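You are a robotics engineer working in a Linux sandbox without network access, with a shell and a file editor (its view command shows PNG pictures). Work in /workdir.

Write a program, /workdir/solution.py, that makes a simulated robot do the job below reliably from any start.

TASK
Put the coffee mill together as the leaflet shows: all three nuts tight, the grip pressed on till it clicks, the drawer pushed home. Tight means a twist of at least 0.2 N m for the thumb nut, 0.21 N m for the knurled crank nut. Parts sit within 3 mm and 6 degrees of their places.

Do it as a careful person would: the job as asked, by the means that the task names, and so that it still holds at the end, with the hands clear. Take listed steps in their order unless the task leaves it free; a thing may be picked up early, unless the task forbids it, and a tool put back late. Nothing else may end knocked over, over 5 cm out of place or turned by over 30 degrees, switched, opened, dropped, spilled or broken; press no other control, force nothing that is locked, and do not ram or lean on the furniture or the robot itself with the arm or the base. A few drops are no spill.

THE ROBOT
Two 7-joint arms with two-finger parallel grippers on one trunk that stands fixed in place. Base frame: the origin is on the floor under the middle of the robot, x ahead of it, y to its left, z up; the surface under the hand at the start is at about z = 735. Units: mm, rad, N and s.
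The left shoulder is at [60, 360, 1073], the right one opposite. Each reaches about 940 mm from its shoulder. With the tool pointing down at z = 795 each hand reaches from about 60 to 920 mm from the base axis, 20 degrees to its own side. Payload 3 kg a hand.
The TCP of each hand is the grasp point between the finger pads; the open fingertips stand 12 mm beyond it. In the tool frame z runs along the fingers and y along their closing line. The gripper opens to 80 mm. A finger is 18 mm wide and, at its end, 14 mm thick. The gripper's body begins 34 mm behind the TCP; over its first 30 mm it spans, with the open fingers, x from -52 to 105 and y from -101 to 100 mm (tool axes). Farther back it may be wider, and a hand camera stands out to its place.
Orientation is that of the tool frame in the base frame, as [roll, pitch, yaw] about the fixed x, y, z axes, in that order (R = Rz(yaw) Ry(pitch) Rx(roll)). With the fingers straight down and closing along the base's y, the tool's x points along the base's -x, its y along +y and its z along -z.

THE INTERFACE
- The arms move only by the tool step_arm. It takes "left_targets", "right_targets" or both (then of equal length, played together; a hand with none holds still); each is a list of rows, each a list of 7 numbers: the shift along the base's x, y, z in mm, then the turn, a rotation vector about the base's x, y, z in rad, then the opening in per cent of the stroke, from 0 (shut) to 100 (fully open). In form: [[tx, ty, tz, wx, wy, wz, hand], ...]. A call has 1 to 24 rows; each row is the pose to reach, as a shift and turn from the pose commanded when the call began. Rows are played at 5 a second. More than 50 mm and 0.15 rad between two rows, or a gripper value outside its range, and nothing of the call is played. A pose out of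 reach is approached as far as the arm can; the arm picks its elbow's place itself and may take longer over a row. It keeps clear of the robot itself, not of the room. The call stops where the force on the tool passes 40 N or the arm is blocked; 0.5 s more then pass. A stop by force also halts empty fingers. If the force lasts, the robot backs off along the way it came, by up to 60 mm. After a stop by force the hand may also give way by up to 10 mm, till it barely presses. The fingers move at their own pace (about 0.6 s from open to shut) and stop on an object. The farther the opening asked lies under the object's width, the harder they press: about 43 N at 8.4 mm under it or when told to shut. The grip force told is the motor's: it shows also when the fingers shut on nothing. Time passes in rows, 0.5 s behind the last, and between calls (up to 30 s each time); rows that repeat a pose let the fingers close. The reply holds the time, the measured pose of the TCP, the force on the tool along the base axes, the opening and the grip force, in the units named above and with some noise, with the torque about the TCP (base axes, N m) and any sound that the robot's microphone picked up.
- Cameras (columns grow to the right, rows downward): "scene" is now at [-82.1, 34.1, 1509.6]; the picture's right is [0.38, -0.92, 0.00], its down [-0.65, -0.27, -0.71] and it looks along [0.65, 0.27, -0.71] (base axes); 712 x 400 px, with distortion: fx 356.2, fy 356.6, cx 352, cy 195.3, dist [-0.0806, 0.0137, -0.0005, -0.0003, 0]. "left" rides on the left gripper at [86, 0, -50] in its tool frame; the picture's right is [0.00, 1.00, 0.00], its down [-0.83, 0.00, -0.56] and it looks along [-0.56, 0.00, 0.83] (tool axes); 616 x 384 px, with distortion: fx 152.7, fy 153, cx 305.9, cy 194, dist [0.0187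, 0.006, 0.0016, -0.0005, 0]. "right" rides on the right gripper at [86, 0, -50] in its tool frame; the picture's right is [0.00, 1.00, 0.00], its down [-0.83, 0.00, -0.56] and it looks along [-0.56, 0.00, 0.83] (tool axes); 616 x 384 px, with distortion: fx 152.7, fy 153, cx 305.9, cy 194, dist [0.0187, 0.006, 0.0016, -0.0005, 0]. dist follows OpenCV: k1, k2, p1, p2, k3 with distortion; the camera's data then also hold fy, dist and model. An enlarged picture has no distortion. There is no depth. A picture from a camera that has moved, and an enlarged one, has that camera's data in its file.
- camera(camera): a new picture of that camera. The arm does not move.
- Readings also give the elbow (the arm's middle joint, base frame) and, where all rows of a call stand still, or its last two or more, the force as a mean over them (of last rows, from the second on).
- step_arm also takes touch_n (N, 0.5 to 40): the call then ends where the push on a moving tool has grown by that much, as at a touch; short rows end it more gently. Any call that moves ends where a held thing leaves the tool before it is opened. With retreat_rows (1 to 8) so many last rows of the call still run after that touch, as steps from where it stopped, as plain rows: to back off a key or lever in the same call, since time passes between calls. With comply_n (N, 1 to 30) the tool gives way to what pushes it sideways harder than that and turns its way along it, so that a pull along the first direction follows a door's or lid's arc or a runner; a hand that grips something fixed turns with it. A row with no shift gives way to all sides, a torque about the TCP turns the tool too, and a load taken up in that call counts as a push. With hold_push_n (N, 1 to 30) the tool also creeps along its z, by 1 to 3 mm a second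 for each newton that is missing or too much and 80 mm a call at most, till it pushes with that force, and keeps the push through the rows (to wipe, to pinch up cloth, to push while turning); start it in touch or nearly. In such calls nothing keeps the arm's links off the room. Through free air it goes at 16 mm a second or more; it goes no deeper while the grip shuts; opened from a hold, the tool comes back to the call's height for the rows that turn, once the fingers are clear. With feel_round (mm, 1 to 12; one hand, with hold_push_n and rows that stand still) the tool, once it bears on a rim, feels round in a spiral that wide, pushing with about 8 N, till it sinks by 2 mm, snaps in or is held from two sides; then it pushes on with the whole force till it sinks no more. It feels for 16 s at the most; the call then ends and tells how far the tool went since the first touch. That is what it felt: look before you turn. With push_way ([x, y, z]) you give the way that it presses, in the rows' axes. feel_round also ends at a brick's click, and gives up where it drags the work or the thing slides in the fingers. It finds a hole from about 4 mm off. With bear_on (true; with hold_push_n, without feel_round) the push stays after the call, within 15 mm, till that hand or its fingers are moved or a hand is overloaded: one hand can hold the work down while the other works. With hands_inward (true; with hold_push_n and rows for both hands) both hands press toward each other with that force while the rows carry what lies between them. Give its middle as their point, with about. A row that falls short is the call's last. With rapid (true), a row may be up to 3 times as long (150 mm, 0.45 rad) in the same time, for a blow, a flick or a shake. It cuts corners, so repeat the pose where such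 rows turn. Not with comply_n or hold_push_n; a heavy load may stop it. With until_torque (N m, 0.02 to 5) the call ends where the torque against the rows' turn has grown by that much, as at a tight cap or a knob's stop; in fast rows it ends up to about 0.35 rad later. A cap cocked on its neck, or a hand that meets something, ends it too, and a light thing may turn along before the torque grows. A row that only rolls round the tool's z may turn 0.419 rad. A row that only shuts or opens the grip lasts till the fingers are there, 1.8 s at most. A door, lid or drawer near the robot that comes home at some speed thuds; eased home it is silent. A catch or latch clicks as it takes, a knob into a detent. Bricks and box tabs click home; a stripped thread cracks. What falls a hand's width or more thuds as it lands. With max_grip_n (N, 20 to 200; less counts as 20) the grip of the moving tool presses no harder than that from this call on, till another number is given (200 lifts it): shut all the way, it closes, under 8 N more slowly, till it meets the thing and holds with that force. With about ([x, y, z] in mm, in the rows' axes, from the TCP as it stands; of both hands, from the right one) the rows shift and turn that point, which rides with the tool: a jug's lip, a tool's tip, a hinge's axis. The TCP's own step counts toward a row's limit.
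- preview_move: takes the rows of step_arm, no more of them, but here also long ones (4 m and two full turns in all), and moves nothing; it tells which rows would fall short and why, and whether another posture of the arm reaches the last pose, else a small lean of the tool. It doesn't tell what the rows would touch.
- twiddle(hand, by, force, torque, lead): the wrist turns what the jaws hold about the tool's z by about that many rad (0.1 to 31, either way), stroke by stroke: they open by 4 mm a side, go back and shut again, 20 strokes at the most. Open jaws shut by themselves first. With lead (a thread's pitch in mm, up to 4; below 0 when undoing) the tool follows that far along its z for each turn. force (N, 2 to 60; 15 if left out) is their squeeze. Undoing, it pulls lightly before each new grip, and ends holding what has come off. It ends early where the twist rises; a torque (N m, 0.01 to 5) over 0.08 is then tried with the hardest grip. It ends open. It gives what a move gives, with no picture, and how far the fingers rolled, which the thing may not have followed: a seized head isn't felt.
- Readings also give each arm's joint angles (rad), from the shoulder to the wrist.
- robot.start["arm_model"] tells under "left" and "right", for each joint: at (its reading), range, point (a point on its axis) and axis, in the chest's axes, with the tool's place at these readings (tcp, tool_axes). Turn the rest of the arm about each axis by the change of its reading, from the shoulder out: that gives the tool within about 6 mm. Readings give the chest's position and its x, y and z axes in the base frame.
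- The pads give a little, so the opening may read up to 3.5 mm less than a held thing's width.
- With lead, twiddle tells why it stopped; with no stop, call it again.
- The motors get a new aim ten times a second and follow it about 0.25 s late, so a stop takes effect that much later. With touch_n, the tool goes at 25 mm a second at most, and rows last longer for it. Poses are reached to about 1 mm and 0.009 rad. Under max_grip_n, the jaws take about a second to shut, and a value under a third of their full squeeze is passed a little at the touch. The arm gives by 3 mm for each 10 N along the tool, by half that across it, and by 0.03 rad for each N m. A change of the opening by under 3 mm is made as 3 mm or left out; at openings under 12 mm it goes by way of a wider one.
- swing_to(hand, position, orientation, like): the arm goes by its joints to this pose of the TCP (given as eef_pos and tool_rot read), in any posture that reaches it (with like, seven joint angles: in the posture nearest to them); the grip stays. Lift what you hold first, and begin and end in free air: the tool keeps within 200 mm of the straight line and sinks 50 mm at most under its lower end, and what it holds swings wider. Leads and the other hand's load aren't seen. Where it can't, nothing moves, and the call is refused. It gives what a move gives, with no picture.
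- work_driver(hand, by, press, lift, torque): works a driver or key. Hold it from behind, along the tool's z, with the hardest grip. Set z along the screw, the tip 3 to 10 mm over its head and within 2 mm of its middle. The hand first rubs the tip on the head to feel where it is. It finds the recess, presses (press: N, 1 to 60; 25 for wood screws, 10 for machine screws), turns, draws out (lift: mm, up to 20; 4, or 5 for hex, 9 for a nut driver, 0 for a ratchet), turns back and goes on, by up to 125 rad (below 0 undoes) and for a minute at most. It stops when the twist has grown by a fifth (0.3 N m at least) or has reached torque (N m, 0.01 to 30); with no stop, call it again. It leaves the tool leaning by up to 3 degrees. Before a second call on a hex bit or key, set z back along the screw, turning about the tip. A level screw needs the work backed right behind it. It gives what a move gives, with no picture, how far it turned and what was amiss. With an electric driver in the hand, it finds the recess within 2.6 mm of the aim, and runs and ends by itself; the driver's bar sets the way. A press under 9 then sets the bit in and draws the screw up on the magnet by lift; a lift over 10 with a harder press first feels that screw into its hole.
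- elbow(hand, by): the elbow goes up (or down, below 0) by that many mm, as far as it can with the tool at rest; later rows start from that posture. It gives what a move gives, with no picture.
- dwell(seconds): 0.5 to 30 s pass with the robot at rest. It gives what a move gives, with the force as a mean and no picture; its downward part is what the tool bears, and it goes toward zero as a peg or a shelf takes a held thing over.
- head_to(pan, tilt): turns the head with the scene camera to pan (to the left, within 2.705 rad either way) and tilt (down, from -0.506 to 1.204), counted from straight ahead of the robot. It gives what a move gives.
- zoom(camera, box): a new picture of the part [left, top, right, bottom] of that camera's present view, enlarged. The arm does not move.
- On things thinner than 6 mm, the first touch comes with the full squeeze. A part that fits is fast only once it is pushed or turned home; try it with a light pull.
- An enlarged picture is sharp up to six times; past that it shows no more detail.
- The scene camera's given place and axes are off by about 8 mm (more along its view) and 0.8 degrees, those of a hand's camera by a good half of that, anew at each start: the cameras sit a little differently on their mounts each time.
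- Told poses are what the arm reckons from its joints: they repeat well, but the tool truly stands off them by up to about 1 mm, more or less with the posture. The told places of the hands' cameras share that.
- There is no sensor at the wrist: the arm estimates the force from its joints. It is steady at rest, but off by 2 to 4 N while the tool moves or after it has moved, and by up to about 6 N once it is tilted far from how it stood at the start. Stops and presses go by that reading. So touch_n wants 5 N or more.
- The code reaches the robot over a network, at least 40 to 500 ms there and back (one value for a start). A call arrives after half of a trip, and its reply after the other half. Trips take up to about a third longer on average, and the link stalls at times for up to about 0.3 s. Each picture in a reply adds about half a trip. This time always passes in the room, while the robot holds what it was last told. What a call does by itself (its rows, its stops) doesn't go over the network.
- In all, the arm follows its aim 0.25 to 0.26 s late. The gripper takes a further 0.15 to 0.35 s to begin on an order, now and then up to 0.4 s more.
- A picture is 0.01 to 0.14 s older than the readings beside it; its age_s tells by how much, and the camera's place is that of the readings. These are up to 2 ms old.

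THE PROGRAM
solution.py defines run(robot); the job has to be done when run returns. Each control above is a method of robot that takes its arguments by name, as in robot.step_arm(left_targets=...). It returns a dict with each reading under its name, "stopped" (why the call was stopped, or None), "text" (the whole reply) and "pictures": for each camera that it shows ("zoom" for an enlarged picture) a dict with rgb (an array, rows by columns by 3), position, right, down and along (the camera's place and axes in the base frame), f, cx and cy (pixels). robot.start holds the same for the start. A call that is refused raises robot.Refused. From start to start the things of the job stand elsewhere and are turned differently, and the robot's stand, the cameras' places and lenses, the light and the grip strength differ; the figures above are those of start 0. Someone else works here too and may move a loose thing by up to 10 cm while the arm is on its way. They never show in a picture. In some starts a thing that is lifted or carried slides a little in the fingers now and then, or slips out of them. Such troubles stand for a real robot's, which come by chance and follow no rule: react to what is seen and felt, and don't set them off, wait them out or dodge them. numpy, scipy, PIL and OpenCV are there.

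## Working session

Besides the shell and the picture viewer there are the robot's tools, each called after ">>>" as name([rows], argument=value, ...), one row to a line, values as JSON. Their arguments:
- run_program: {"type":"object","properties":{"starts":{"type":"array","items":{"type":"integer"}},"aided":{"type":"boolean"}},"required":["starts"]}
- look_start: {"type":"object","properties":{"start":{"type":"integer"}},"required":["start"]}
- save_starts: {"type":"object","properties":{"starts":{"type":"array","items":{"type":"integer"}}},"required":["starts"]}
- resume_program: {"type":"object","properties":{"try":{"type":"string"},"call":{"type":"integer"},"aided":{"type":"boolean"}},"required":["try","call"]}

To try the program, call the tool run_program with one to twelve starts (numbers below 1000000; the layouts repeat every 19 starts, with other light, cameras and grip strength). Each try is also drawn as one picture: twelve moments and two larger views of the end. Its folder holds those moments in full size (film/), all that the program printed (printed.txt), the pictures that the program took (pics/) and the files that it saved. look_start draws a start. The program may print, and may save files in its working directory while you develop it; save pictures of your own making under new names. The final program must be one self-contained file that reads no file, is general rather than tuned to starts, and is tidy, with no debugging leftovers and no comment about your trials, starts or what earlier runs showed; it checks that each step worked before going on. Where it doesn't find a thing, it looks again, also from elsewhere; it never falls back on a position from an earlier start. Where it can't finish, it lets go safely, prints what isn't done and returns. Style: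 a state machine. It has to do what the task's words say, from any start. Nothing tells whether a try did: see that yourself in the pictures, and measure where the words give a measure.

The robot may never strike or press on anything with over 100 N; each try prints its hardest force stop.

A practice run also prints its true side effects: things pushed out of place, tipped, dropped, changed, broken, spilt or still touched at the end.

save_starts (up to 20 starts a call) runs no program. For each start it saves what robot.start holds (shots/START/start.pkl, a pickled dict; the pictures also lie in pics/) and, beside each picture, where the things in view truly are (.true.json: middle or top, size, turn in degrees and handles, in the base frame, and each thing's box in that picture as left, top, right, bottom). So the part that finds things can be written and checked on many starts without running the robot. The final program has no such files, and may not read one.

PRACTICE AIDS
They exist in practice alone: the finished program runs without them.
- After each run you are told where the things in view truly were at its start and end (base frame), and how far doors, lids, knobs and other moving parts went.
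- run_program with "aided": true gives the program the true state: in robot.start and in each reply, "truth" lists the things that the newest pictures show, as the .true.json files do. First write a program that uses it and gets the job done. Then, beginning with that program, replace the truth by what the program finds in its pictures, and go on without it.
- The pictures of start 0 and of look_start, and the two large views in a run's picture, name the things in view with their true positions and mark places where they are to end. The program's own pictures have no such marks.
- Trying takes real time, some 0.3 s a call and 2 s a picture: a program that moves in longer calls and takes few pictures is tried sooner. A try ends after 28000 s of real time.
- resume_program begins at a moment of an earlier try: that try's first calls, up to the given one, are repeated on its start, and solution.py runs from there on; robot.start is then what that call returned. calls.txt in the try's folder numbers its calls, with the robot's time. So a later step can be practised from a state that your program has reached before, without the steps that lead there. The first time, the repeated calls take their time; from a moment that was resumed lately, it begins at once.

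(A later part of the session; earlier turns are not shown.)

```bash
cd /workdir && cat src/a_geom.py src/b_parts.py
```

```text
from enum import Enum, auto
from functools import cached_property
from itertools import product
from typing import NamedTuple

import numpy as np
import cv2
from numpy.linalg import inv
from scipy.spatial import cKDTree
from scipy.spatial.transform import Rotation

PI = np.pi


# ---------------------------------------------------------------- poses

def rot(vector):
    return Rotation.from_rotvec(vector).as_matrix()


def rotvec(matrix):
    return Rotation.from_matrix(matrix).as_rotvec()


def pose(place=(0, 0, 0), turn=None):
    T = np.eye(4)
    T[:3, 3] = place
    if turn is not None:
        T[:3, :3] = turn
    return T


def flat(x=0.0, y=0.0, z=0.0, yaw=0.0):
    return pose((x, y, z), rot((0, 0, yaw)))


def nudge(change):
    return pose(change[:3], rot(change[3:]))


def apply(T, points):
    return np.asarray(points) @ T[:3, :3].T + T[:3, 3]


def raised(T, height):
    return flat(z=height) @ T


def yaw_of(T):
    return np.arctan2(T[1, 0] - T[0, 1], T[0, 0] + T[1, 1])


def tilt_of(T):
    return np.arccos(np.clip(T[2, 2], -1, 1))


def wrap(angle, period=2 * PI):
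    return (angle + period / 2) % period - period / 2


def unit(v):
    return v / (np.linalg.norm(v, axis=-1, keepdims=True) + 1e-12)


DOWN = pose(turn=np.diag([-1.0, 1.0, -1.0]))


# ---------------------------------------------------------------- solids

def segment(a, b, gap):
    """Points along a straight edge, each with the edge's direction."""
    a, b = np.asarray(a, float), np.asarray(b, float)
    n = max(1, round(np.linalg.norm(b - a) / gap))
    along = (np.arange(n)[:, None] + 0.5) / n
    return np.hstack([a + along * (b - a), np.tile(unit(b - a), (n, 1))])


def carry(T, edges):
    return np.hstack([apply(T, edges[:, :3]), edges[:, 3:6] @ T[:3, :3].T])


class Box:
    """A box; a single number for an axis stands for plus and minus that."""

    def __init__(self, x, y, z):
        self.ends = np.array([(-a, a) if np.isscalar(a) else a for a in (x, y, z)], float).T

    def distance(self, P):
        d = np.maximum(self.ends[0] - P, P - self.ends[1])
        return np.maximum(np.maximum(d[..., 0], d[..., 1]), d[..., 2])

    def edges(self, eye, gap):
        found = []
        for k in range(3):
            for i, j in ((0, 0), (0, 1), (1, 0), (1, 1)):
                ends = self.ends.copy()
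                ends[:, k - 1], ends[:, k - 2] = ends[i, k - 1], ends[j, k - 2]
                found.append(segment(*ends, gap))
        return np.vstack(found)


class Turned:
    """A solid of revolution from (radius, height) corners; `smooth` lists the rounded ones."""

    def __init__(self, corners, smooth=()):
        self.r, self.z = np.array(corners, float).T
        self.smooth, wide = smooth, self.r.max()
        self.ends = np.array([(-wide, -wide, self.z[0]), (wide, wide, self.z[-1])])

    def distance(self, P):
        z = P[..., 2]
        radius = np.interp(z, self.z + 1e-6 * np.arange(len(self.z)), self.r)
        return np.maximum(np.hypot(P[..., 0], P[..., 1]) - radius,
                          np.maximum(self.z[0] - z, z - self.z[-1]))

    def edges(self, eye, gap):
        far, side = max(np.hypot(eye[0], eye[1]), 1e-6), np.arctan2(eye[1], eye[0])
        r, z = np.r_[0, self.r, 0], np.r_[self.z[0], self.z, self.z[-1]]
        outward, upward = np.diff(z), -np.diff(r)
        found = []
        for i in range(1, len(r) - 1):
            n = max(10, int(2 * PI * r[i] / gap))
            a = (np.arange(n) + 0.5) * 2 * PI / n
            if i - 1 in self.smooth:
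                facing = [outward[k] * (far * np.cos(a - side) - r[i]) + upward[k] * (eye[2] - z[i]) > 0
                          for k in (i - 1, i)]
                a = a[facing[0] != facing[1]]
            c, s = np.cos(a), np.sin(a)
            found.append(np.c_[r[i] * c, r[i] * s, z[i] + 0 * c, -s, c, 0 * c])
            graze = (r[i] - upward[i] * (eye[2] - z[i]) / outward[i]) / far if outward[i] > 0 else 1
            if abs(graze) < 1:
                for b in (side - np.arccos(graze), side + np.arccos(graze)):
                    found.append(segment(*[(r[j] * np.cos(b), r[j] * np.sin(b), z[j]) for j in (i, i + 1)], gap))
        return np.vstack(found)


class Placed:
    """A solid at a pose."""

    def __init__(self, solid, at):
        self.solid, self.at, self.back = solid, at, inv(at)
        points = apply(at, corners_of(solid))
        self.ends = np.array([points.min(0), points.max(0)])

    def distance(self, P):
        return self.solid.distance(apply(self.back, P))

    def edges(self, eye, gap):
        return carry(self.at, self.solid.edges(apply(self.back, eye), gap))


def corners_of(solid):
    return np.array(list(product(*solid.ends.T)))


def rod(radius, bottom, top):
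    return Turned([(radius, bottom), (radius, top)])


class Solid:
    """A union of pieces with holes cut into it."""

    def __init__(self, *pieces, holes=()):
        self.pieces, self.holes = pieces, holes
        corners = np.vstack([piece.ends for piece in pieces])
        self.ends = np.array([corners.min(0), corners.max(0)])

    def distance(self, P):
        d = np.min([piece.distance(P) for piece in self.pieces], 0)
        for hole in self.holes:
            d = np.maximum(d, -hole.distance(P))
        return d

    def edges(self, eye, gap):
        """The creases and outlines that lie on the solid's surface."""
        found = []
        ring = np.arange(8)[:, None] * PI / 4 + 0.1
        for piece in (*self.pieces, *self.holes):
            E = piece.edges(eye, gap)
            u = unit(np.cross(E[:, 3:], (0.3, 0.5, 0.8)))[:, None]
            v = np.cross(E[:, None, 3:], u)
            inside = (self.distance(E[:, None, :3] + 0.2 * (u * np.cos(ring) + v * np.sin(ring))) < 0).sum(1)
            flush = (inside == 4) & (isinstance(piece, Box) or piece in self.holes)
            found.append(E[(inside > 0) & (inside < 8) & ~flush])
        return np.vstack(found)

    def hides(self, P, eye):
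        """Which points lie behind the solid, seen from the eye."""
        steps = np.r_[np.arange(0.5, 6, 0.5), np.arange(6, 40, 1.2), np.arange(40, 190, 2.5)]
        rays = P[:, None] + unit(eye - P)[:, None] * steps[:, None]
        blocked = ((rays > self.ends[0]) & (rays < self.ends[1])).all(2)
        blocked &= steps < np.linalg.norm(eye - P, axis=1)[:, None]
        blocked[blocked] = self.distance(rays[blocked]) < -0.1
        return blocked.any(1)

    def outline(self, eye, gap):
        E = self.edges(eye, gap)
        return E[~self.hides(E[:, :3], eye)]

    @cached_property
    def skin(self):
        """Points all over the surface."""
        gap = max(4, np.ptp(self.ends, axis=0).max() / 40)
        P = np.stack(np.meshgrid(*[np.arange(low - 1, high + gap, gap) for low, high in self.ends.T]), -1).reshape(-1, 3)
        P = P[abs(self.distance(P)) < 0.6 * gap]
        for _ in range(3):
            slope = np.stack([self.distance(P + step) - self.distance(P - step) for step in 0.01 * np.eye(3)], -1)
            P = P - self.distance(P)[:, None] * unit(slope)
        return P[abs(self.distance(P)) < 0.5]


# ---------------------------------------------------------------- the mill's parts (mm, origin in the foot)

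FLOOR, WALL, DECK, SHOULDER, POST_X, CRANK_ARM, BLOCK = 12.7, 53.7, 80.5, 126.7, 60.0, 81.7, 14.0


class Card(Solid):
    """The leaflet: a tent card that is known by its rim and the lines of its printed grid."""

    SLOPE = np.array([0, 0.438, 0.899])

    def __init__(self):
        super().__init__(*[Box(212, (14 * k, 195 - 4.5 * k), (29 * k, 29 * k + 29)) for k in range(10)])

    def outline(self, eye, gap):
        lines = [((-201, v), (201, v)) for v in (10, 98, 184, 271)] + [((-210, 0), (210, 0))]
        lines += [((u, 10), (u, 271)) for u in (-210, -201, -100.5, 0, 100.5, 201, 210)]
        return np.vstack([segment(*[(u, 0, 0) + v * self.SLOPE for u, v in line], 2 * gap) for line in lines])


SHAPES = dict(
    case=Solid(
        Solid(Box(78.8, 64.8, (0, FLOOR)), Box(65.9, WALL, (FLOOR, 52.4)), Box(73.9, 57.8, (52.4, DECK)),
              *[Placed(Turned([(6.4, DECK), (6.4, SHOULDER), (3, SHOULDER), (3, 146.3), (2, 147.3)]), flat(x))
                for x in (-POST_X, POST_X)],
              holes=[Box(29.6, (-WALL, 41), (FLOOR, 52.4)), Box(28.5, 4.6, (66, DECK)),
                     Turned([(16.5, 52.4), (16.5, 66), (21.6, 66), (21.6, DECK)])]),
        Solid(Box(20, 8.4, (54, 62.3)), holes=[rod(4.6, 54, 62.3)])),
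    ring=Solid(rod(21, 0, 27), Box(27.6, 3.6, (0, 13)), holes=[Turned([(14.5, 0), (17.2, 27)])]),
    spindle=Solid(Turned([(4, -8), (4, 0), (13.3, 0), (7.1, 27), (6, 27), (6, 93.6)]),
                  Box(3.4, 3.4, (93.6, 105)), Turned([(3, 105), (3, 117.2), (2, 118.2)])),
    leaflet=Card(),
    block=Solid(Box(35, 35, (0, BLOCK))),
    hopper=Solid(Turned([(29.4, 0), (29.4, 2), (24.8, 2), (24.8, 14.7), (37.2, 24), (42.85, 33), (44.85, 45)], smooth=(4, 5)),
                 holes=[Turned([(21.8, 0), (21.8, 15.4), (33.7, 24), (40.1, 33), (42.9, 45)], smooth=(2, 3))]),
    bridge=Solid(Box(71, 10.8, (0, 10)), rod(9.8, 10, 10.4),
                 holes=[rod(6.5, 0, 10.4), *[Placed(rod(4.1, 0, 10), flat(x)) for x in (-POST_X, POST_X)]]),
    thumb=Solid(Turned([(7.5, 0), (7.5, 5.1), (13.3, 5.1), (13.3, 14), (12.3, 15)]), holes=[rod(3.3, 0, 15)]),
    crank=Solid(Box(10.9, 10.9, (0, 11.9)), Box((10.9, 90.2), 6.55, (0, 8.8)),
                Placed(Turned([(4, 8.8), (4, 25.8), (2.8, 27)]), flat(CRANK_ARM)), holes=[Box(4.2, 4.2, (0, 11.9))]),
    knurled=Solid(Turned([(8.7, 0), (8.7, 5.2), (14.6, 5.2), (14.6, 15.6), (13.6, 16.7), (7, 19.8), (1, 20)], smooth=(3, 4, 5, 6))),
    grip=Solid(Turned([(10.5, 0), (10.5, 7.9), (15.3, 17), (15.55, 24.6), (14.5, 29.6), (10.6, 32.5), (4, 34.2)],
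                      smooth=(1, 2, 3, 4, 5, 6))),
    drawer=Solid(Box(28.3, (0, 91.4), (0, 37.5)), Box(32.7, (-8.4, 0), (0.5, 38.6)),
                 Placed(Turned([(5, 8.4), (5, 15.6), (9.5, 19.5), (9.5, 26.4), (8, 28.6)]),
                        pose((0, 0, 20.6), rot((PI / 2, 0, 0)))),
                 holes=[Box(25.4, (3.1, 88), (2.6, 37.5))]))


def hand_shape(opening):
    """The gripper in its tool frame."""
    half = opening / 2
    fingers = [Box(width, sorted((side * (half + near), side * (half + far))), z)
               for side in (-1, 1)
               for width, near, far, z in ((9, 0, 14.5, (-5.5, 12)), (10, 7, 20, (-14, -5.5)),
                                           (10.5, 12, 26.5, (-24, -14)), (10.5, 8, 26.5, (-34, -24)))]
    return Solid(*fingers, Box(21, 102, (-60, -34)), Box(31, 104, (-105, -60)), Box((-52, -21), 16, (-80, -37)),
                 Box((68, 106), 15, (-78, -37)), Box((21, 70), 9, (-105, -62)), Box(46, 104, (-160, -98)))


SHAPES["helper"] = hand_shape(0)


def pad_edges(opening):
    """The crisp edges of both finger pads that the hand's camera sees."""
    x, top, mid, groove, deep = 8.8, -5.4, 3.38, 2.19, 1.57
    rim = [(x, 7, top), (x, 0, top), (groove, 0, top), (0, deep, top), (-groove, 0, top), (-x, 0, top), (-x, 7, top)]
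    lines = list(zip(rim, rim[1:])) + [
        ((x, deep, mid), (x, 0, mid + groove)), ((x, deep, mid), (x, 0, mid - groove)),
        ((6.89, 0.5, 11.3), (6.89, 8, 11.3)), ((-x, 0, top), (-x, 0, mid - groove)),
        ((x, 9.51, top + 1), (x, 9.51, 9)), ((x, 14.23, top + 1), (x, 14.23, 9))]
    found = []
    for side in (-1, 1):
        for line in lines:
            a, b = (np.array(line) + (0, opening / 2, 0)) * (1, side, 1)
            found.append(segment(a + 0.3 * unit(b - a), b - 0.3 * unit(b - a), 0.5))
    return np.vstack(found)
```

```bash
cd /workdir && cat src/c_see.py src/d_arm.py
```

```text
# ---------------------------------------------------------------- seeing

class View:
    """A picture with its camera's pose; `blinds` are (solid, pose) pairs that may hide things."""

    def __init__(self, picture, camera=None, blinds=()):
        self.f = np.array([picture["f"], picture.get("fy", picture["f"])])
        self.centre = np.array([picture["cx"], picture["cy"]])
        self.dist = np.array(picture.get("dist", np.zeros(5)), float)
        self.rgb = picture["rgb"]
        self.size = np.array(self.rgb.shape[1::-1])
        self.T = camera_pose(picture) if camera is None else camera
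        self.blinds = list(blinds)
        self.image = cv2.GaussianBlur(self.rgb.astype(np.float32), (0, 0), 0.7)
        self.fields = {}

    @property
    def matrix(self):
        return np.array([(self.f[0], 0, self.centre[0]), (0, self.f[1], self.centre[1]), (0, 0, 1)]) @ inv(self.T)[:3]

    def project(self, P):
        q = apply(self.matrix, P)
        return q[..., :2] / np.maximum(q[..., 2:], 1e-3)

    def scale(self, point):
        """Pixels for each mm at a point."""
        return self.f[0] / max(apply(inv(self.T), point)[2], 1.0)

    def inside(self, pixels, margin=3):
        return ((pixels > margin) & (pixels < self.size - 1 - margin)).all(-1)

    def across(self, edges):
        """Pixels of edge points and the unit normals there."""
        pixels = self.project(edges[:, :3])
        along = unit(self.project(edges[:, :3] + 0.1 * edges[:, 3:]) - pixels)
        return pixels, np.c_[along[:, 1], -along[:, 0]]

    def outline(self, shape, T, gap):
        eye = self.T[:3, 3]
        E = shape.outline(apply(inv(T), eye), gap)
        P = apply(T, E[:, :3])
        keep = self.inside(self.project(P))
        for solid, place in self.blinds:
            keep[keep] = ~solid.hides(apply(inv(place), P[keep]), apply(inv(place), eye))
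        return E[keep]

    def seek(self, pixels, normals, reach):
        """How far along its normal the best image edge lies from each pixel, and its contrast."""
        d = np.arange(-reach - 1, reach + 1.01, 0.5)
        along = np.c_[-normals[:, 1], normals[:, 0]]
        line = (pixels[:, None] + normals[:, None] * d[:, None])
        strip = np.mean([sample(self.image, line + k * along[:, None], cv2.INTER_CUBIC) for k in (-2, 0, 2)], 0)
        slope = np.linalg.norm(strip[:, 2:] - strip[:, :-2], axis=2)
        a, b, c = slope[:, :-2], slope[:, 1:-1], slope[:, 2:]
        peak = (b > a) & (b >= c) & (b > 3)
        offset = d[2:-2] + 0.25 * (a - c) / np.minimum(a - 2 * b + c, -1e-6) * peak
        best = (peak * b / (b + 15) * np.exp(-0.5 * (offset / (0.6 * reach)) ** 2)).argmax(1)
        each = np.arange(len(best))
        return offset[each, best], (b * peak)[each, best]

    def field(self, blur):
        blur = 2.0 ** (round(2 * np.log2(max(blur, 0.7))) / 2)
        if blur not in self.fields:
            self.fields[blur] = edge_field(self.rgb, blur)
        return self.fields[blur]


def edge_field(image, blur):
    """Edge strength (0 to 1) times the cosine and sine of twice the edge normal's angle."""
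    soft = cv2.GaussianBlur(image.astype(np.float32), (0, 0), max(0.7, blur / 2))
    gx, gy = (cv2.Sobel(soft, cv2.CV_32F, *d, scale=max(1, blur / 1.4) / 8) for d in ((1, 0), (0, 1)))
    xx, yy, xy = (gx * gx).sum(2), (gy * gy).sum(2), (gx * gy).sum(2)
    return cv2.GaussianBlur(np.dstack([xx - yy, 2 * xy]) / (xx + yy + 40)[..., None], (0, 0), blur / 2)


def doubled(normals):
    return np.c_[normals[:, 0] ** 2 - normals[:, 1] ** 2, 2 * normals[:, 0] * normals[:, 1]].astype(np.float32)


def camera_pose(picture):
    u, _, v = np.linalg.svd(np.array([picture["right"], picture["down"], picture["along"]]).T)
    return pose(picture["position"], u @ v)


def sample(image, pixels, how=cv2.INTER_LINEAR):
    pixels = pixels.astype(np.float32)
    return cv2.remap(image, pixels[..., 0], pixels[..., 1], how, borderMode=cv2.BORDER_CONSTANT)


def agreement(view, edges, shifts, blur):
    """For each shift of the edges, the sum of their agreement with the picture's edges."""
    seen = sample(view.field(blur), view.project(edges[None, :, :3] + shifts[:, None]))
    return np.einsum("spk,pk->s", seen, doubled(view.across(edges)[1]))


def snap(outline, T, views, spread, reaches, pivot=None):
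    """Moves pose T till the edges from outline(view, T) lie on the pictures' edges.

    `spread` is how far each of the six degrees of freedom may be off, about the frame `pivot`.
    Returns the pose and the share of the edge points that met an edge.
    """
    pivot = T if pivot is None else pivot
    start, back, x = T, inv(pivot), np.zeros(6)
    tiny = np.diag([1e-2] * 3 + [1e-4] * 3)
    prior = np.diag(np.asarray(spread, float) ** -2)

    def placed(change):
        return pivot @ nudge(change) @ back @ start

    for k, reach in enumerate(reaches):
        if k in (0, 2):
            outlines = [outline(view, placed(x)) for view in views]
        rows, gaps, weights = [], [], []
        for view, E in zip(views, outlines):
            if len(E):
                pixels, normals = view.across(carry(placed(x), E))
                offset, contrast = view.seek(pixels, normals, reach)
                rows.append(np.array([((view.project(apply(placed(x + d), E[:, :3])) - pixels) * normals).sum(1) / d.sum()
                                      for d in tiny]).T)
                gaps.append(offset)
                weights.append(contrast / (contrast + 8))
        if not rows:
            return start, 0.0
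        J, gap, weight = np.vstack(rows), np.concatenate(gaps), np.concatenate(weights)
        change = np.zeros(6)
        for soft in np.geomspace(reach, max(0.7, reach / 4), 8):
            w = weight / (1 + ((gap - J @ change) / soft) ** 2) ** 2 / 4
            change = np.linalg.solve(J.T @ (J * w[:, None]) + prior, J.T @ (w * gap) - prior @ x)
        x = x + change
    met = (abs(gap - J @ change) < 1.2) & (weight > 0.35)
    return placed(x), float(met.mean())


def refine(shape, T, views, spread, pivot=None, reaches=(8, 5, 4, 3, 2.5)):
    def outline(view, place):
        return view.outline(shape, place, max(0.5, 4.5 / view.scale(place[:3, 3])))
    return snap(outline, T, views, spread, reaches, pivot)


def search(shape, T, views, axes, span, grain, turns=(np.eye(4),)):
    """For each pose turn @ T its best shift by up to `span` along two axes; the best come first."""
    steps = np.arange(-span, span + grain / 2, grain)
    shifts = np.stack(np.meshgrid(steps, steps), -1).reshape(-1, 2) @ np.asarray(axes, float)
    found = []
    for turn in turns:
        place, total, count = turn @ T, np.zeros(len(shifts)), 0
        for view in views:
            E = carry(place, view.outline(shape, place, 2.5 * grain))
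            if len(E):
                total += agreement(view, E, shifts, grain * view.scale(place[:3, 3]))
                count += len(E)
        found.append((total.max() / (count + 5), pose(shifts[total.argmax()]) @ place))
    return [place for _, place in sorted(found, key=lambda pair: -pair[0])]


def best_fit(shape, starts, views, spread, pivot=None):
    return max((refine(shape, T, views, spread, pivot) for T in starts), key=lambda fit: fit[1])


def about(T, vector):
    """A turn by a rotation vector given in frame T, about its origin."""
    return T @ pose(turn=rot(vector)) @ inv(T)


# ---------------------------------------------------------------- the arms

UPPER_ARM, FOREARM, WRIST_BACK, WRIST_ASIDE = 326.6, 392.8, 207.0, 88.0
TWIST_MIDDLE, TWIST_RANGE = -0.785, 2.86


class Trouble(Exception):
    """A step did not go as meant."""


def square_to(v, axis):
    return v - (v @ axis) * axis


class Arm:
    def __init__(self, job, side):
        self.job, self.side = job, side
        self.sign = 1 if side == "left" else -1
        start = job.robot.start
        self.lens = View(start["pictures"][side])
        self.shoulder = start["chest position"] + np.array(start["arm_model"][side]["point"][0]) @ start["chest axes"]
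        self.mount = inv(self.T) @ self.lens.T
        self.rest = flat(270, self.sign * 650, 1150) @ DOWN
        self.opening = self.width
        self.load = None

    def read(self, name):
        return self.job.reading[f"{self.side}_{name}"]

    @property
    def T(self):
        return pose(self.read("eef_pos"), Rotation.from_euler("xyz", self.read("tool_rot")).as_matrix())

    @property
    def width(self):
        return self.read("grip_width")

    @property
    def force(self):
        return np.array(self.read("wrist_force"))

    def holds(self):
        return abs(self.width - self.load.width) < 2.5

    def posture(self, T):
        """Elbow, wrist, spare reach, forearm roll and wrist twist (from mid-range) with the elbow up."""
        z, knuckle = T[:3, 2], apply(T, (0, 0, -WRIST_BACK))
        level = unit((knuckle - self.shoulder) * (1, 1, 0))
        hinge = np.cross((0, 0, 1), level)
        out = ahead = unit(np.cross(z, hinge))
        for _ in range(5):
            wrist = knuckle - WRIST_ASIDE * out
            far = np.linalg.norm(wrist - self.shoulder)
            hinge = unit(np.cross((0, 0, 1), wrist - self.shoulder))
            rise = np.arccos(np.clip((UPPER_ARM ** 2 + far ** 2 - FOREARM ** 2) / (2 * UPPER_ARM * far), -1, 1))
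            elbow = self.shoulder + rot(-rise * hinge) @ (wrist - self.shoulder) * UPPER_ARM / far
            found = unit(square_to(rot(0.212 * hinge) @ (wrist - elbow), z))
            out = unit(out + found * np.sign(found @ ahead))
        roll = np.arccos(np.clip(np.cross(out, z) @ hinge, -1, 1))
        twist = wrap(self.sign * np.arctan2(-out @ T[:3, 1], -out @ T[:3, 0]) - TWIST_MIDDLE)
        return elbow, wrist, UPPER_ARM + FOREARM - far, roll, twist

    def bearing(self, T):
        return np.arctan2(T[1, 3] - self.shoulder[1], T[0, 3] - self.shoulder[0])

    def between(self, A, B, pace=45.0, swing=0.14):
        """Poses from A to B that turn the way the wrist can go."""
        yaws = [yaw_of(T @ DOWN) for T in (A, B)]
        leans = [rotvec((flat(yaw=-yaw) @ T @ DOWN)[:3, :3]) for yaw, T in zip(yaws, (A, B))]
        turn = wrap(yaws[1] - yaws[0])
        if abs(turn) > 0.2:
            wanted = self.sign * (self.posture(B)[4] - self.posture(A)[4]) + wrap(self.bearing(B) - self.bearing(A))
            turn += 2 * PI * round((wanted - turn) / (2 * PI))
        angle = abs(turn) + np.linalg.norm(leans[1] - leans[0])
        n = max(1, int(np.ceil(max(np.linalg.norm(B[:3, 3] - A[:3, 3]) / pace, angle / swing))))
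        return [flat(*(A[:3, 3] + s * (B[:3, 3] - A[:3, 3])), yaws[0] + s * turn)
                @ pose(turn=rot(leans[0] + s * (leans[1] - leans[0]))) @ DOWN for s in np.arange(1, n + 1) / n]

    def rows(self, poses, origin):
        return [[float(v) for v in (*(T[:3, 3] - origin[:3, 3]), *rotvec(T[:3, :3] @ origin[:3, :3].T),
                                    np.clip(self.opening / 0.8, 0, 100))] for T in poses]

    def play(self, poses, **options):
        """Runs through the poses; returns why it stopped early, or None."""
        origin = self.T
        for k in range(0, len(poses), 20):
            part = poses[k:k + 20]
            stop = self.job.call("step_arm", **{f"{self.side}_targets": self.rows(part, origin)}, **options)["stopped"]
            if stop:
                return stop
            origin = part[-1]
        return None

    def go(self, *goals, pace=45.0, swing=0.14, rest=0, **options):
        poses = [self.T]
        for goal in goals:
            poses += self.between(poses[-1], goal, pace, swing)
        return self.play(poses[1:] + poses[-1:] * rest, **options)

    def off(self, goal):
        """How far the tool is from a pose, with a degree counted as two mm."""
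        error = inv(goal) @ self.T
        return max(np.linalg.norm(error[:3, 3]), 115 * np.linalg.norm(rotvec(error[:3, :3])))

    def move(self, *goals, within=3.0, **options):
        """A move through free air that has to arrive."""
        stop = self.go(*goals, **options)
        for _ in range(3):
            if stop or not within < self.off(goals[-1]) < 15:
                break
            stop = self.go(goals[-1])
        if stop or self.off(goals[-1]) > max(within, 3):
            raise Trouble(f"the {self.side} arm did not arrive ({stop or 'it fell short'})")

    def jaws(self, opening, **options):
        self.opening = opening
        self.play([self.T], **options)

    def unwind(self):
        """Rolls the open hand about its own axis to the middle part of the wrist's range."""
        twist = self.read("joint angles")[6] - TWIST_MIDDLE
        excess = twist - np.clip(twist, -1.5, 1.5)
        self.play([flat(*self.T[:3, 3], -self.sign * excess * s) @ pose(turn=self.T[:3, :3]) for s in np.linspace(0.1, 1, 10)])

    def zoom(self, middle, size):
        """An enlarged picture round a pixel; `size` is its share of the whole view."""
        half = self.lens.size / 2 * np.clip(size, 1 / 6, 0.99)
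        middle = np.clip(middle, half + 0.01, self.lens.size - half - 0.01)
        shot = self.job.call("zoom", camera=self.side, box=[float(v) for v in (*(middle - half), *(middle + half))])
        return View(shot["pictures"]["zoom"], self.T @ self.mount, [(Solid(*hand_shape(self.width).pieces[:9]), self.T)])

    def picture(self, point, radius):
        """An enlarged picture of what lies within a radius of a point."""
        q = apply(inv(self.T @ self.mount), point)
        ray = q[:2] / q[2]
        k1, k2 = self.lens.dist[:2]
        middle = ray * (1 + k1 * (ray @ ray) + k2 * (ray @ ray) ** 2) * self.lens.f + self.lens.centre
        return self.zoom(middle, self.lens.f[1] * radius * np.hypot(1, ray[1]) / q[2] / (self.lens.size[1] / 2))

    def calibrate(self):
        """Finds where the camera truly sits, from the look of the open finger pads."""
        pads = pad_edges(self.width - 0.15)

        def outline(view, T):
            return pads[view.inside(view.project(apply(T, pads[:, :3])))]

        for radius, span in ((30, 18), (19, 6)):
            views = [self.picture(apply(self.T, (0, side * (self.width / 2 + 5), 0)), radius) for side in (-1, 1)]
            for view in views:
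                view.T = self.mount
            steps = np.linspace(-span, span, 25)
            shifts = np.stack(np.meshgrid(steps, steps, steps), -1).reshape(-1, 3)
            scores = sum(agreement(view, outline(view, np.eye(4))[::3], shifts, 6) for view in views)
            T, share = snap(outline, pose(shifts[scores.argmax()]), views, [3] * 3 + [0.008] * 3, (10, 7, 5, 3, 2.5, 2.5))
            if share > 0.6:
                self.mount = inv(T) @ self.mount
        return share > 0.6
```

```bash
cd /workdir && cat src/e_plan.py src/f_parts.py
```

```text
# ---------------------------------------------------------------- room for the hand

def to_segment(P, a, b):
    along = np.clip((P - a) @ (b - a) / ((b - a) @ (b - a)), 0, 1)
    return np.linalg.norm(P - a - along[:, None] * (b - a), axis=1)


def gaps(arm, T, opening, cloud, table, load=None):
    """The least distance from each piece of the hand, the arm and its load to the points and the table."""
    elbow, wrist = arm.posture(T)[:2]
    pieces = hand_shape(opening).pieces
    local = apply(inv(T), cloud)
    near = local[(abs(local - (25, 0, -75)) < (115, 135, 120)).all(1)]
    found = [piece.distance(near).min(initial=50) for piece in pieces]
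    found += [T[2, 3] - table + min((piece.ends * T[2, :3]).min(0).sum() for piece in pieces)]
    high = cloud[cloud[:, 2] > min(wrist[2], T[2, 3] + 100) - 90]
    for a, b in ((apply(T, (0, 0, -170)), apply(T, (0, 0, -230))), (apply(T, (0, 0, -WRIST_BACK)), wrist), (wrist, elbow)):
        found.append(to_segment(high, a, b).min(initial=200) - 62)
    if load is not None:
        found.append(Box(*SHAPES[load.kind].ends.T).distance(apply(inv(load.held), local)).min(initial=50))
    return np.array(found)


def strain(arm, T):
    """How awkward a pose is for the arm; infinite when it is out of reach."""
    _, _, spare, roll, twist = arm.posture(T)
    if spare < 6 or abs(twist) > TWIST_RANGE - 0.15 - 0.25 * roll or roll > 1.25 or spare > 490:
        return np.inf
    return (max(0, 50 - spare) / 22) ** 2 + (twist / 2.6) ** 4 + (roll / 0.9) ** 2


def trouble_at(arm, T, opening, cloud, table, least, rises=(0, 45, 100)):
    """The cost of coming down to a pose: strain and tight places."""
    cost = max(strain(arm, raised(T, rise)) for rise in (0, rises[-1]))
    if np.isfinite(cost):
        room = np.min([gaps(arm, raised(T, rise), opening, cloud, table) for rise in rises], 0)
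        if np.delete(room, -4).min() < least or room[-4] < 0.5:
            return np.inf
        cost += (np.maximum(0, 1 - room / 14) ** 2).sum() * 3
    return cost


def route(arm, goal, cloud, table):
    """The ends of a level way from over the tool to over a pose, at the lowest height that is clear."""
    start = arm.T
    lowest = table + 175 * (np.linalg.norm((goal - start)[:2, 3]) > 100)
    for height in np.arange(max(start[2, 3], goal[2, 3], lowest), table + 440, 20):
        A, B = raised(start, height - start[2, 3]), raised(goal, height - goal[2, 3])
        room = [gaps(arm, T, max(arm.opening, arm.width), cloud, table, arm.load).min()
                for T in [A] + arm.between(A, B, 20, 0.15)]
        if min(room) >= min(22, max(6, min(room[0], room[-1]) - 1)):
            return A, B
    raise Trouble("no clear way for the arm")


# ---------------------------------------------------------------- how each part is handled

def hold(x=0.0, y=0.0, z=0.0, yaw=0.0, pitch=0.0, roll=0.0):
    """A pose of the hand in a part's frame; the camera looks along `yaw`, and `pitch` lifts it."""
    return flat(x, y, z, yaw) @ pose(turn=rot((roll, 0, 0)) @ rot((0, pitch, 0))) @ DOWN


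class Grasp(NamedTuple):
    T: np.ndarray
    width: float


class Handling(NamedTuple):
    grasps: list    # those with which the part can be fitted
    carries: list   # further ones, only to move it on the table
    turns: tuple    # the yaws at which it fits its seat
    rise: float     # this far over its seat it is clear of the mill
    drop: float     # this far over its seat it is guided, and may be let go
    deep: float     # the hand takes it down to this far over its seat


ROUND = np.arange(24) * PI / 12
ALONG, ACROSS = (0, PI), (-PI / 2, PI / 2)
PITCHES = (0, -0.45, 0.45, 0.8)


def grasps(width, places, yaws, pitches=(0,)):
    return [Grasp(hold(*place, yaw, pitch), width) for place, yaw, pitch in product(places, yaws, pitches)]


HANDLING = dict(
    ring=Handling(grasps(42, [(0, 0, 21)], ROUND[abs(np.cos(ROUND)) > 0.7]),
                  grasps(42, [(0, 0, 27)], ROUND, PITCHES), ALONG, 19, 8, 5),
    spindle=Handling(grasps(11.5, [(0, 0, 90)], ROUND), [], ROUND[::6], 44, 3.5, -1),
    hopper=Handling([Grasp(flat(yaw=yaw) @ hold(0, side * 42.6, 44.5, 0, 0.5, -side * 0.35), 4.5)
                     for yaw in ROUND for side in (-1, 1)], [], ROUND, 105, 4, 1),
    bridge=Handling(grasps(21.4, [(0, 0, 15)], ALONG),
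                    grasps(21.4, [(x, 0, 15) for x in (-37, 0, 37)], ALONG, PITCHES), ALONG, 60, 14, 7.5),
    thumb=Handling(grasps(26.3, [(0, 0, 16)], ROUND), grasps(26.3, [(0, 0, 16)], ROUND, PITCHES[1:]), ROUND, 15, 7.5, 4.5),
    crank=Handling(grasps(22, [(0, 0, 14.5)], [0]),
                   grasps(22, [(0, 0, 15)], ALONG, PITCHES) + grasps(13, [(x, 0, 15) for x in (30, 60)], ALONG, PITCHES)
                   + grasps(7, [(CRANK_ARM, 0, 26)], ROUND[::2], PITCHES), (0,), 29, 4.5, 0.5),
    knurled=Handling(grasps(29.2, [(0, 0, 16)], ROUND), grasps(29.2, [(0, 0, 16)], ROUND, PITCHES[1:]), ROUND, 18, 10.5, 7),
    grip=Handling(grasps(31.4, [(0, 0, 26)], ROUND, PITCHES[:3]), grasps(31.4, [(0, 0, 24)], ROUND, PITCHES[3:]), ROUND, 23, 14, 10),
    drawer=Handling(grasps(56.6, [(0, 12, 30)], [PI / 2], (-0.2, -0.35)) + grasps(56.6, [(0, 12, 30)], [-PI / 2], (0.55, 0.65, 0.8)),
                    grasps(56.6, [(0, 12, 30), (0, 35, 30)], ACROSS, PITCHES)
                    + grasps(3, [(-26.8, 30, 33), (26.8, 30, 33)], ACROSS, PITCHES[:3])
                    + grasps(3.4, [(0, 89.7, 33)], ALONG, PITCHES[:3]), (0,), 0, 0, 0))

# The leaflet's steps in their order: each part's name, what it sits on, and where.
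STEPS = dict(ring=("case", flat(z=66.5)),
             spindle=("case", flat(z=62)),
             hopper=("case", flat(z=DECK)),
             bridge=("case", flat(z=SHOULDER)),
             thumb1=("case", flat(-POST_X, 0, SHOULDER + 10)),
             thumb2=("case", flat(POST_X, 0, SHOULDER + 10)),
             crank=("spindle", flat(z=94.5)),
             knurled=("spindle", flat(z=106.4)),
             grip=("crank", flat(CRANK_ARM, 0, 9)),
             drawer=("case", flat(0, -WALL, FLOOR)))
DRAWER_CLEAR, DRAWER_HELD = 108.0, 58.0
KNOB = (0, -28.6, 20.6)


class Thing:
    def __init__(self, name, T):
        self.name, self.kind, self.T = name, name.rstrip("12"), T
        self.shape, self.handling = SHAPES[self.kind], HANDLING.get(self.kind)
        self.held = self.width = self.share = None
        self.on_mill = self.done = name == "case"
```

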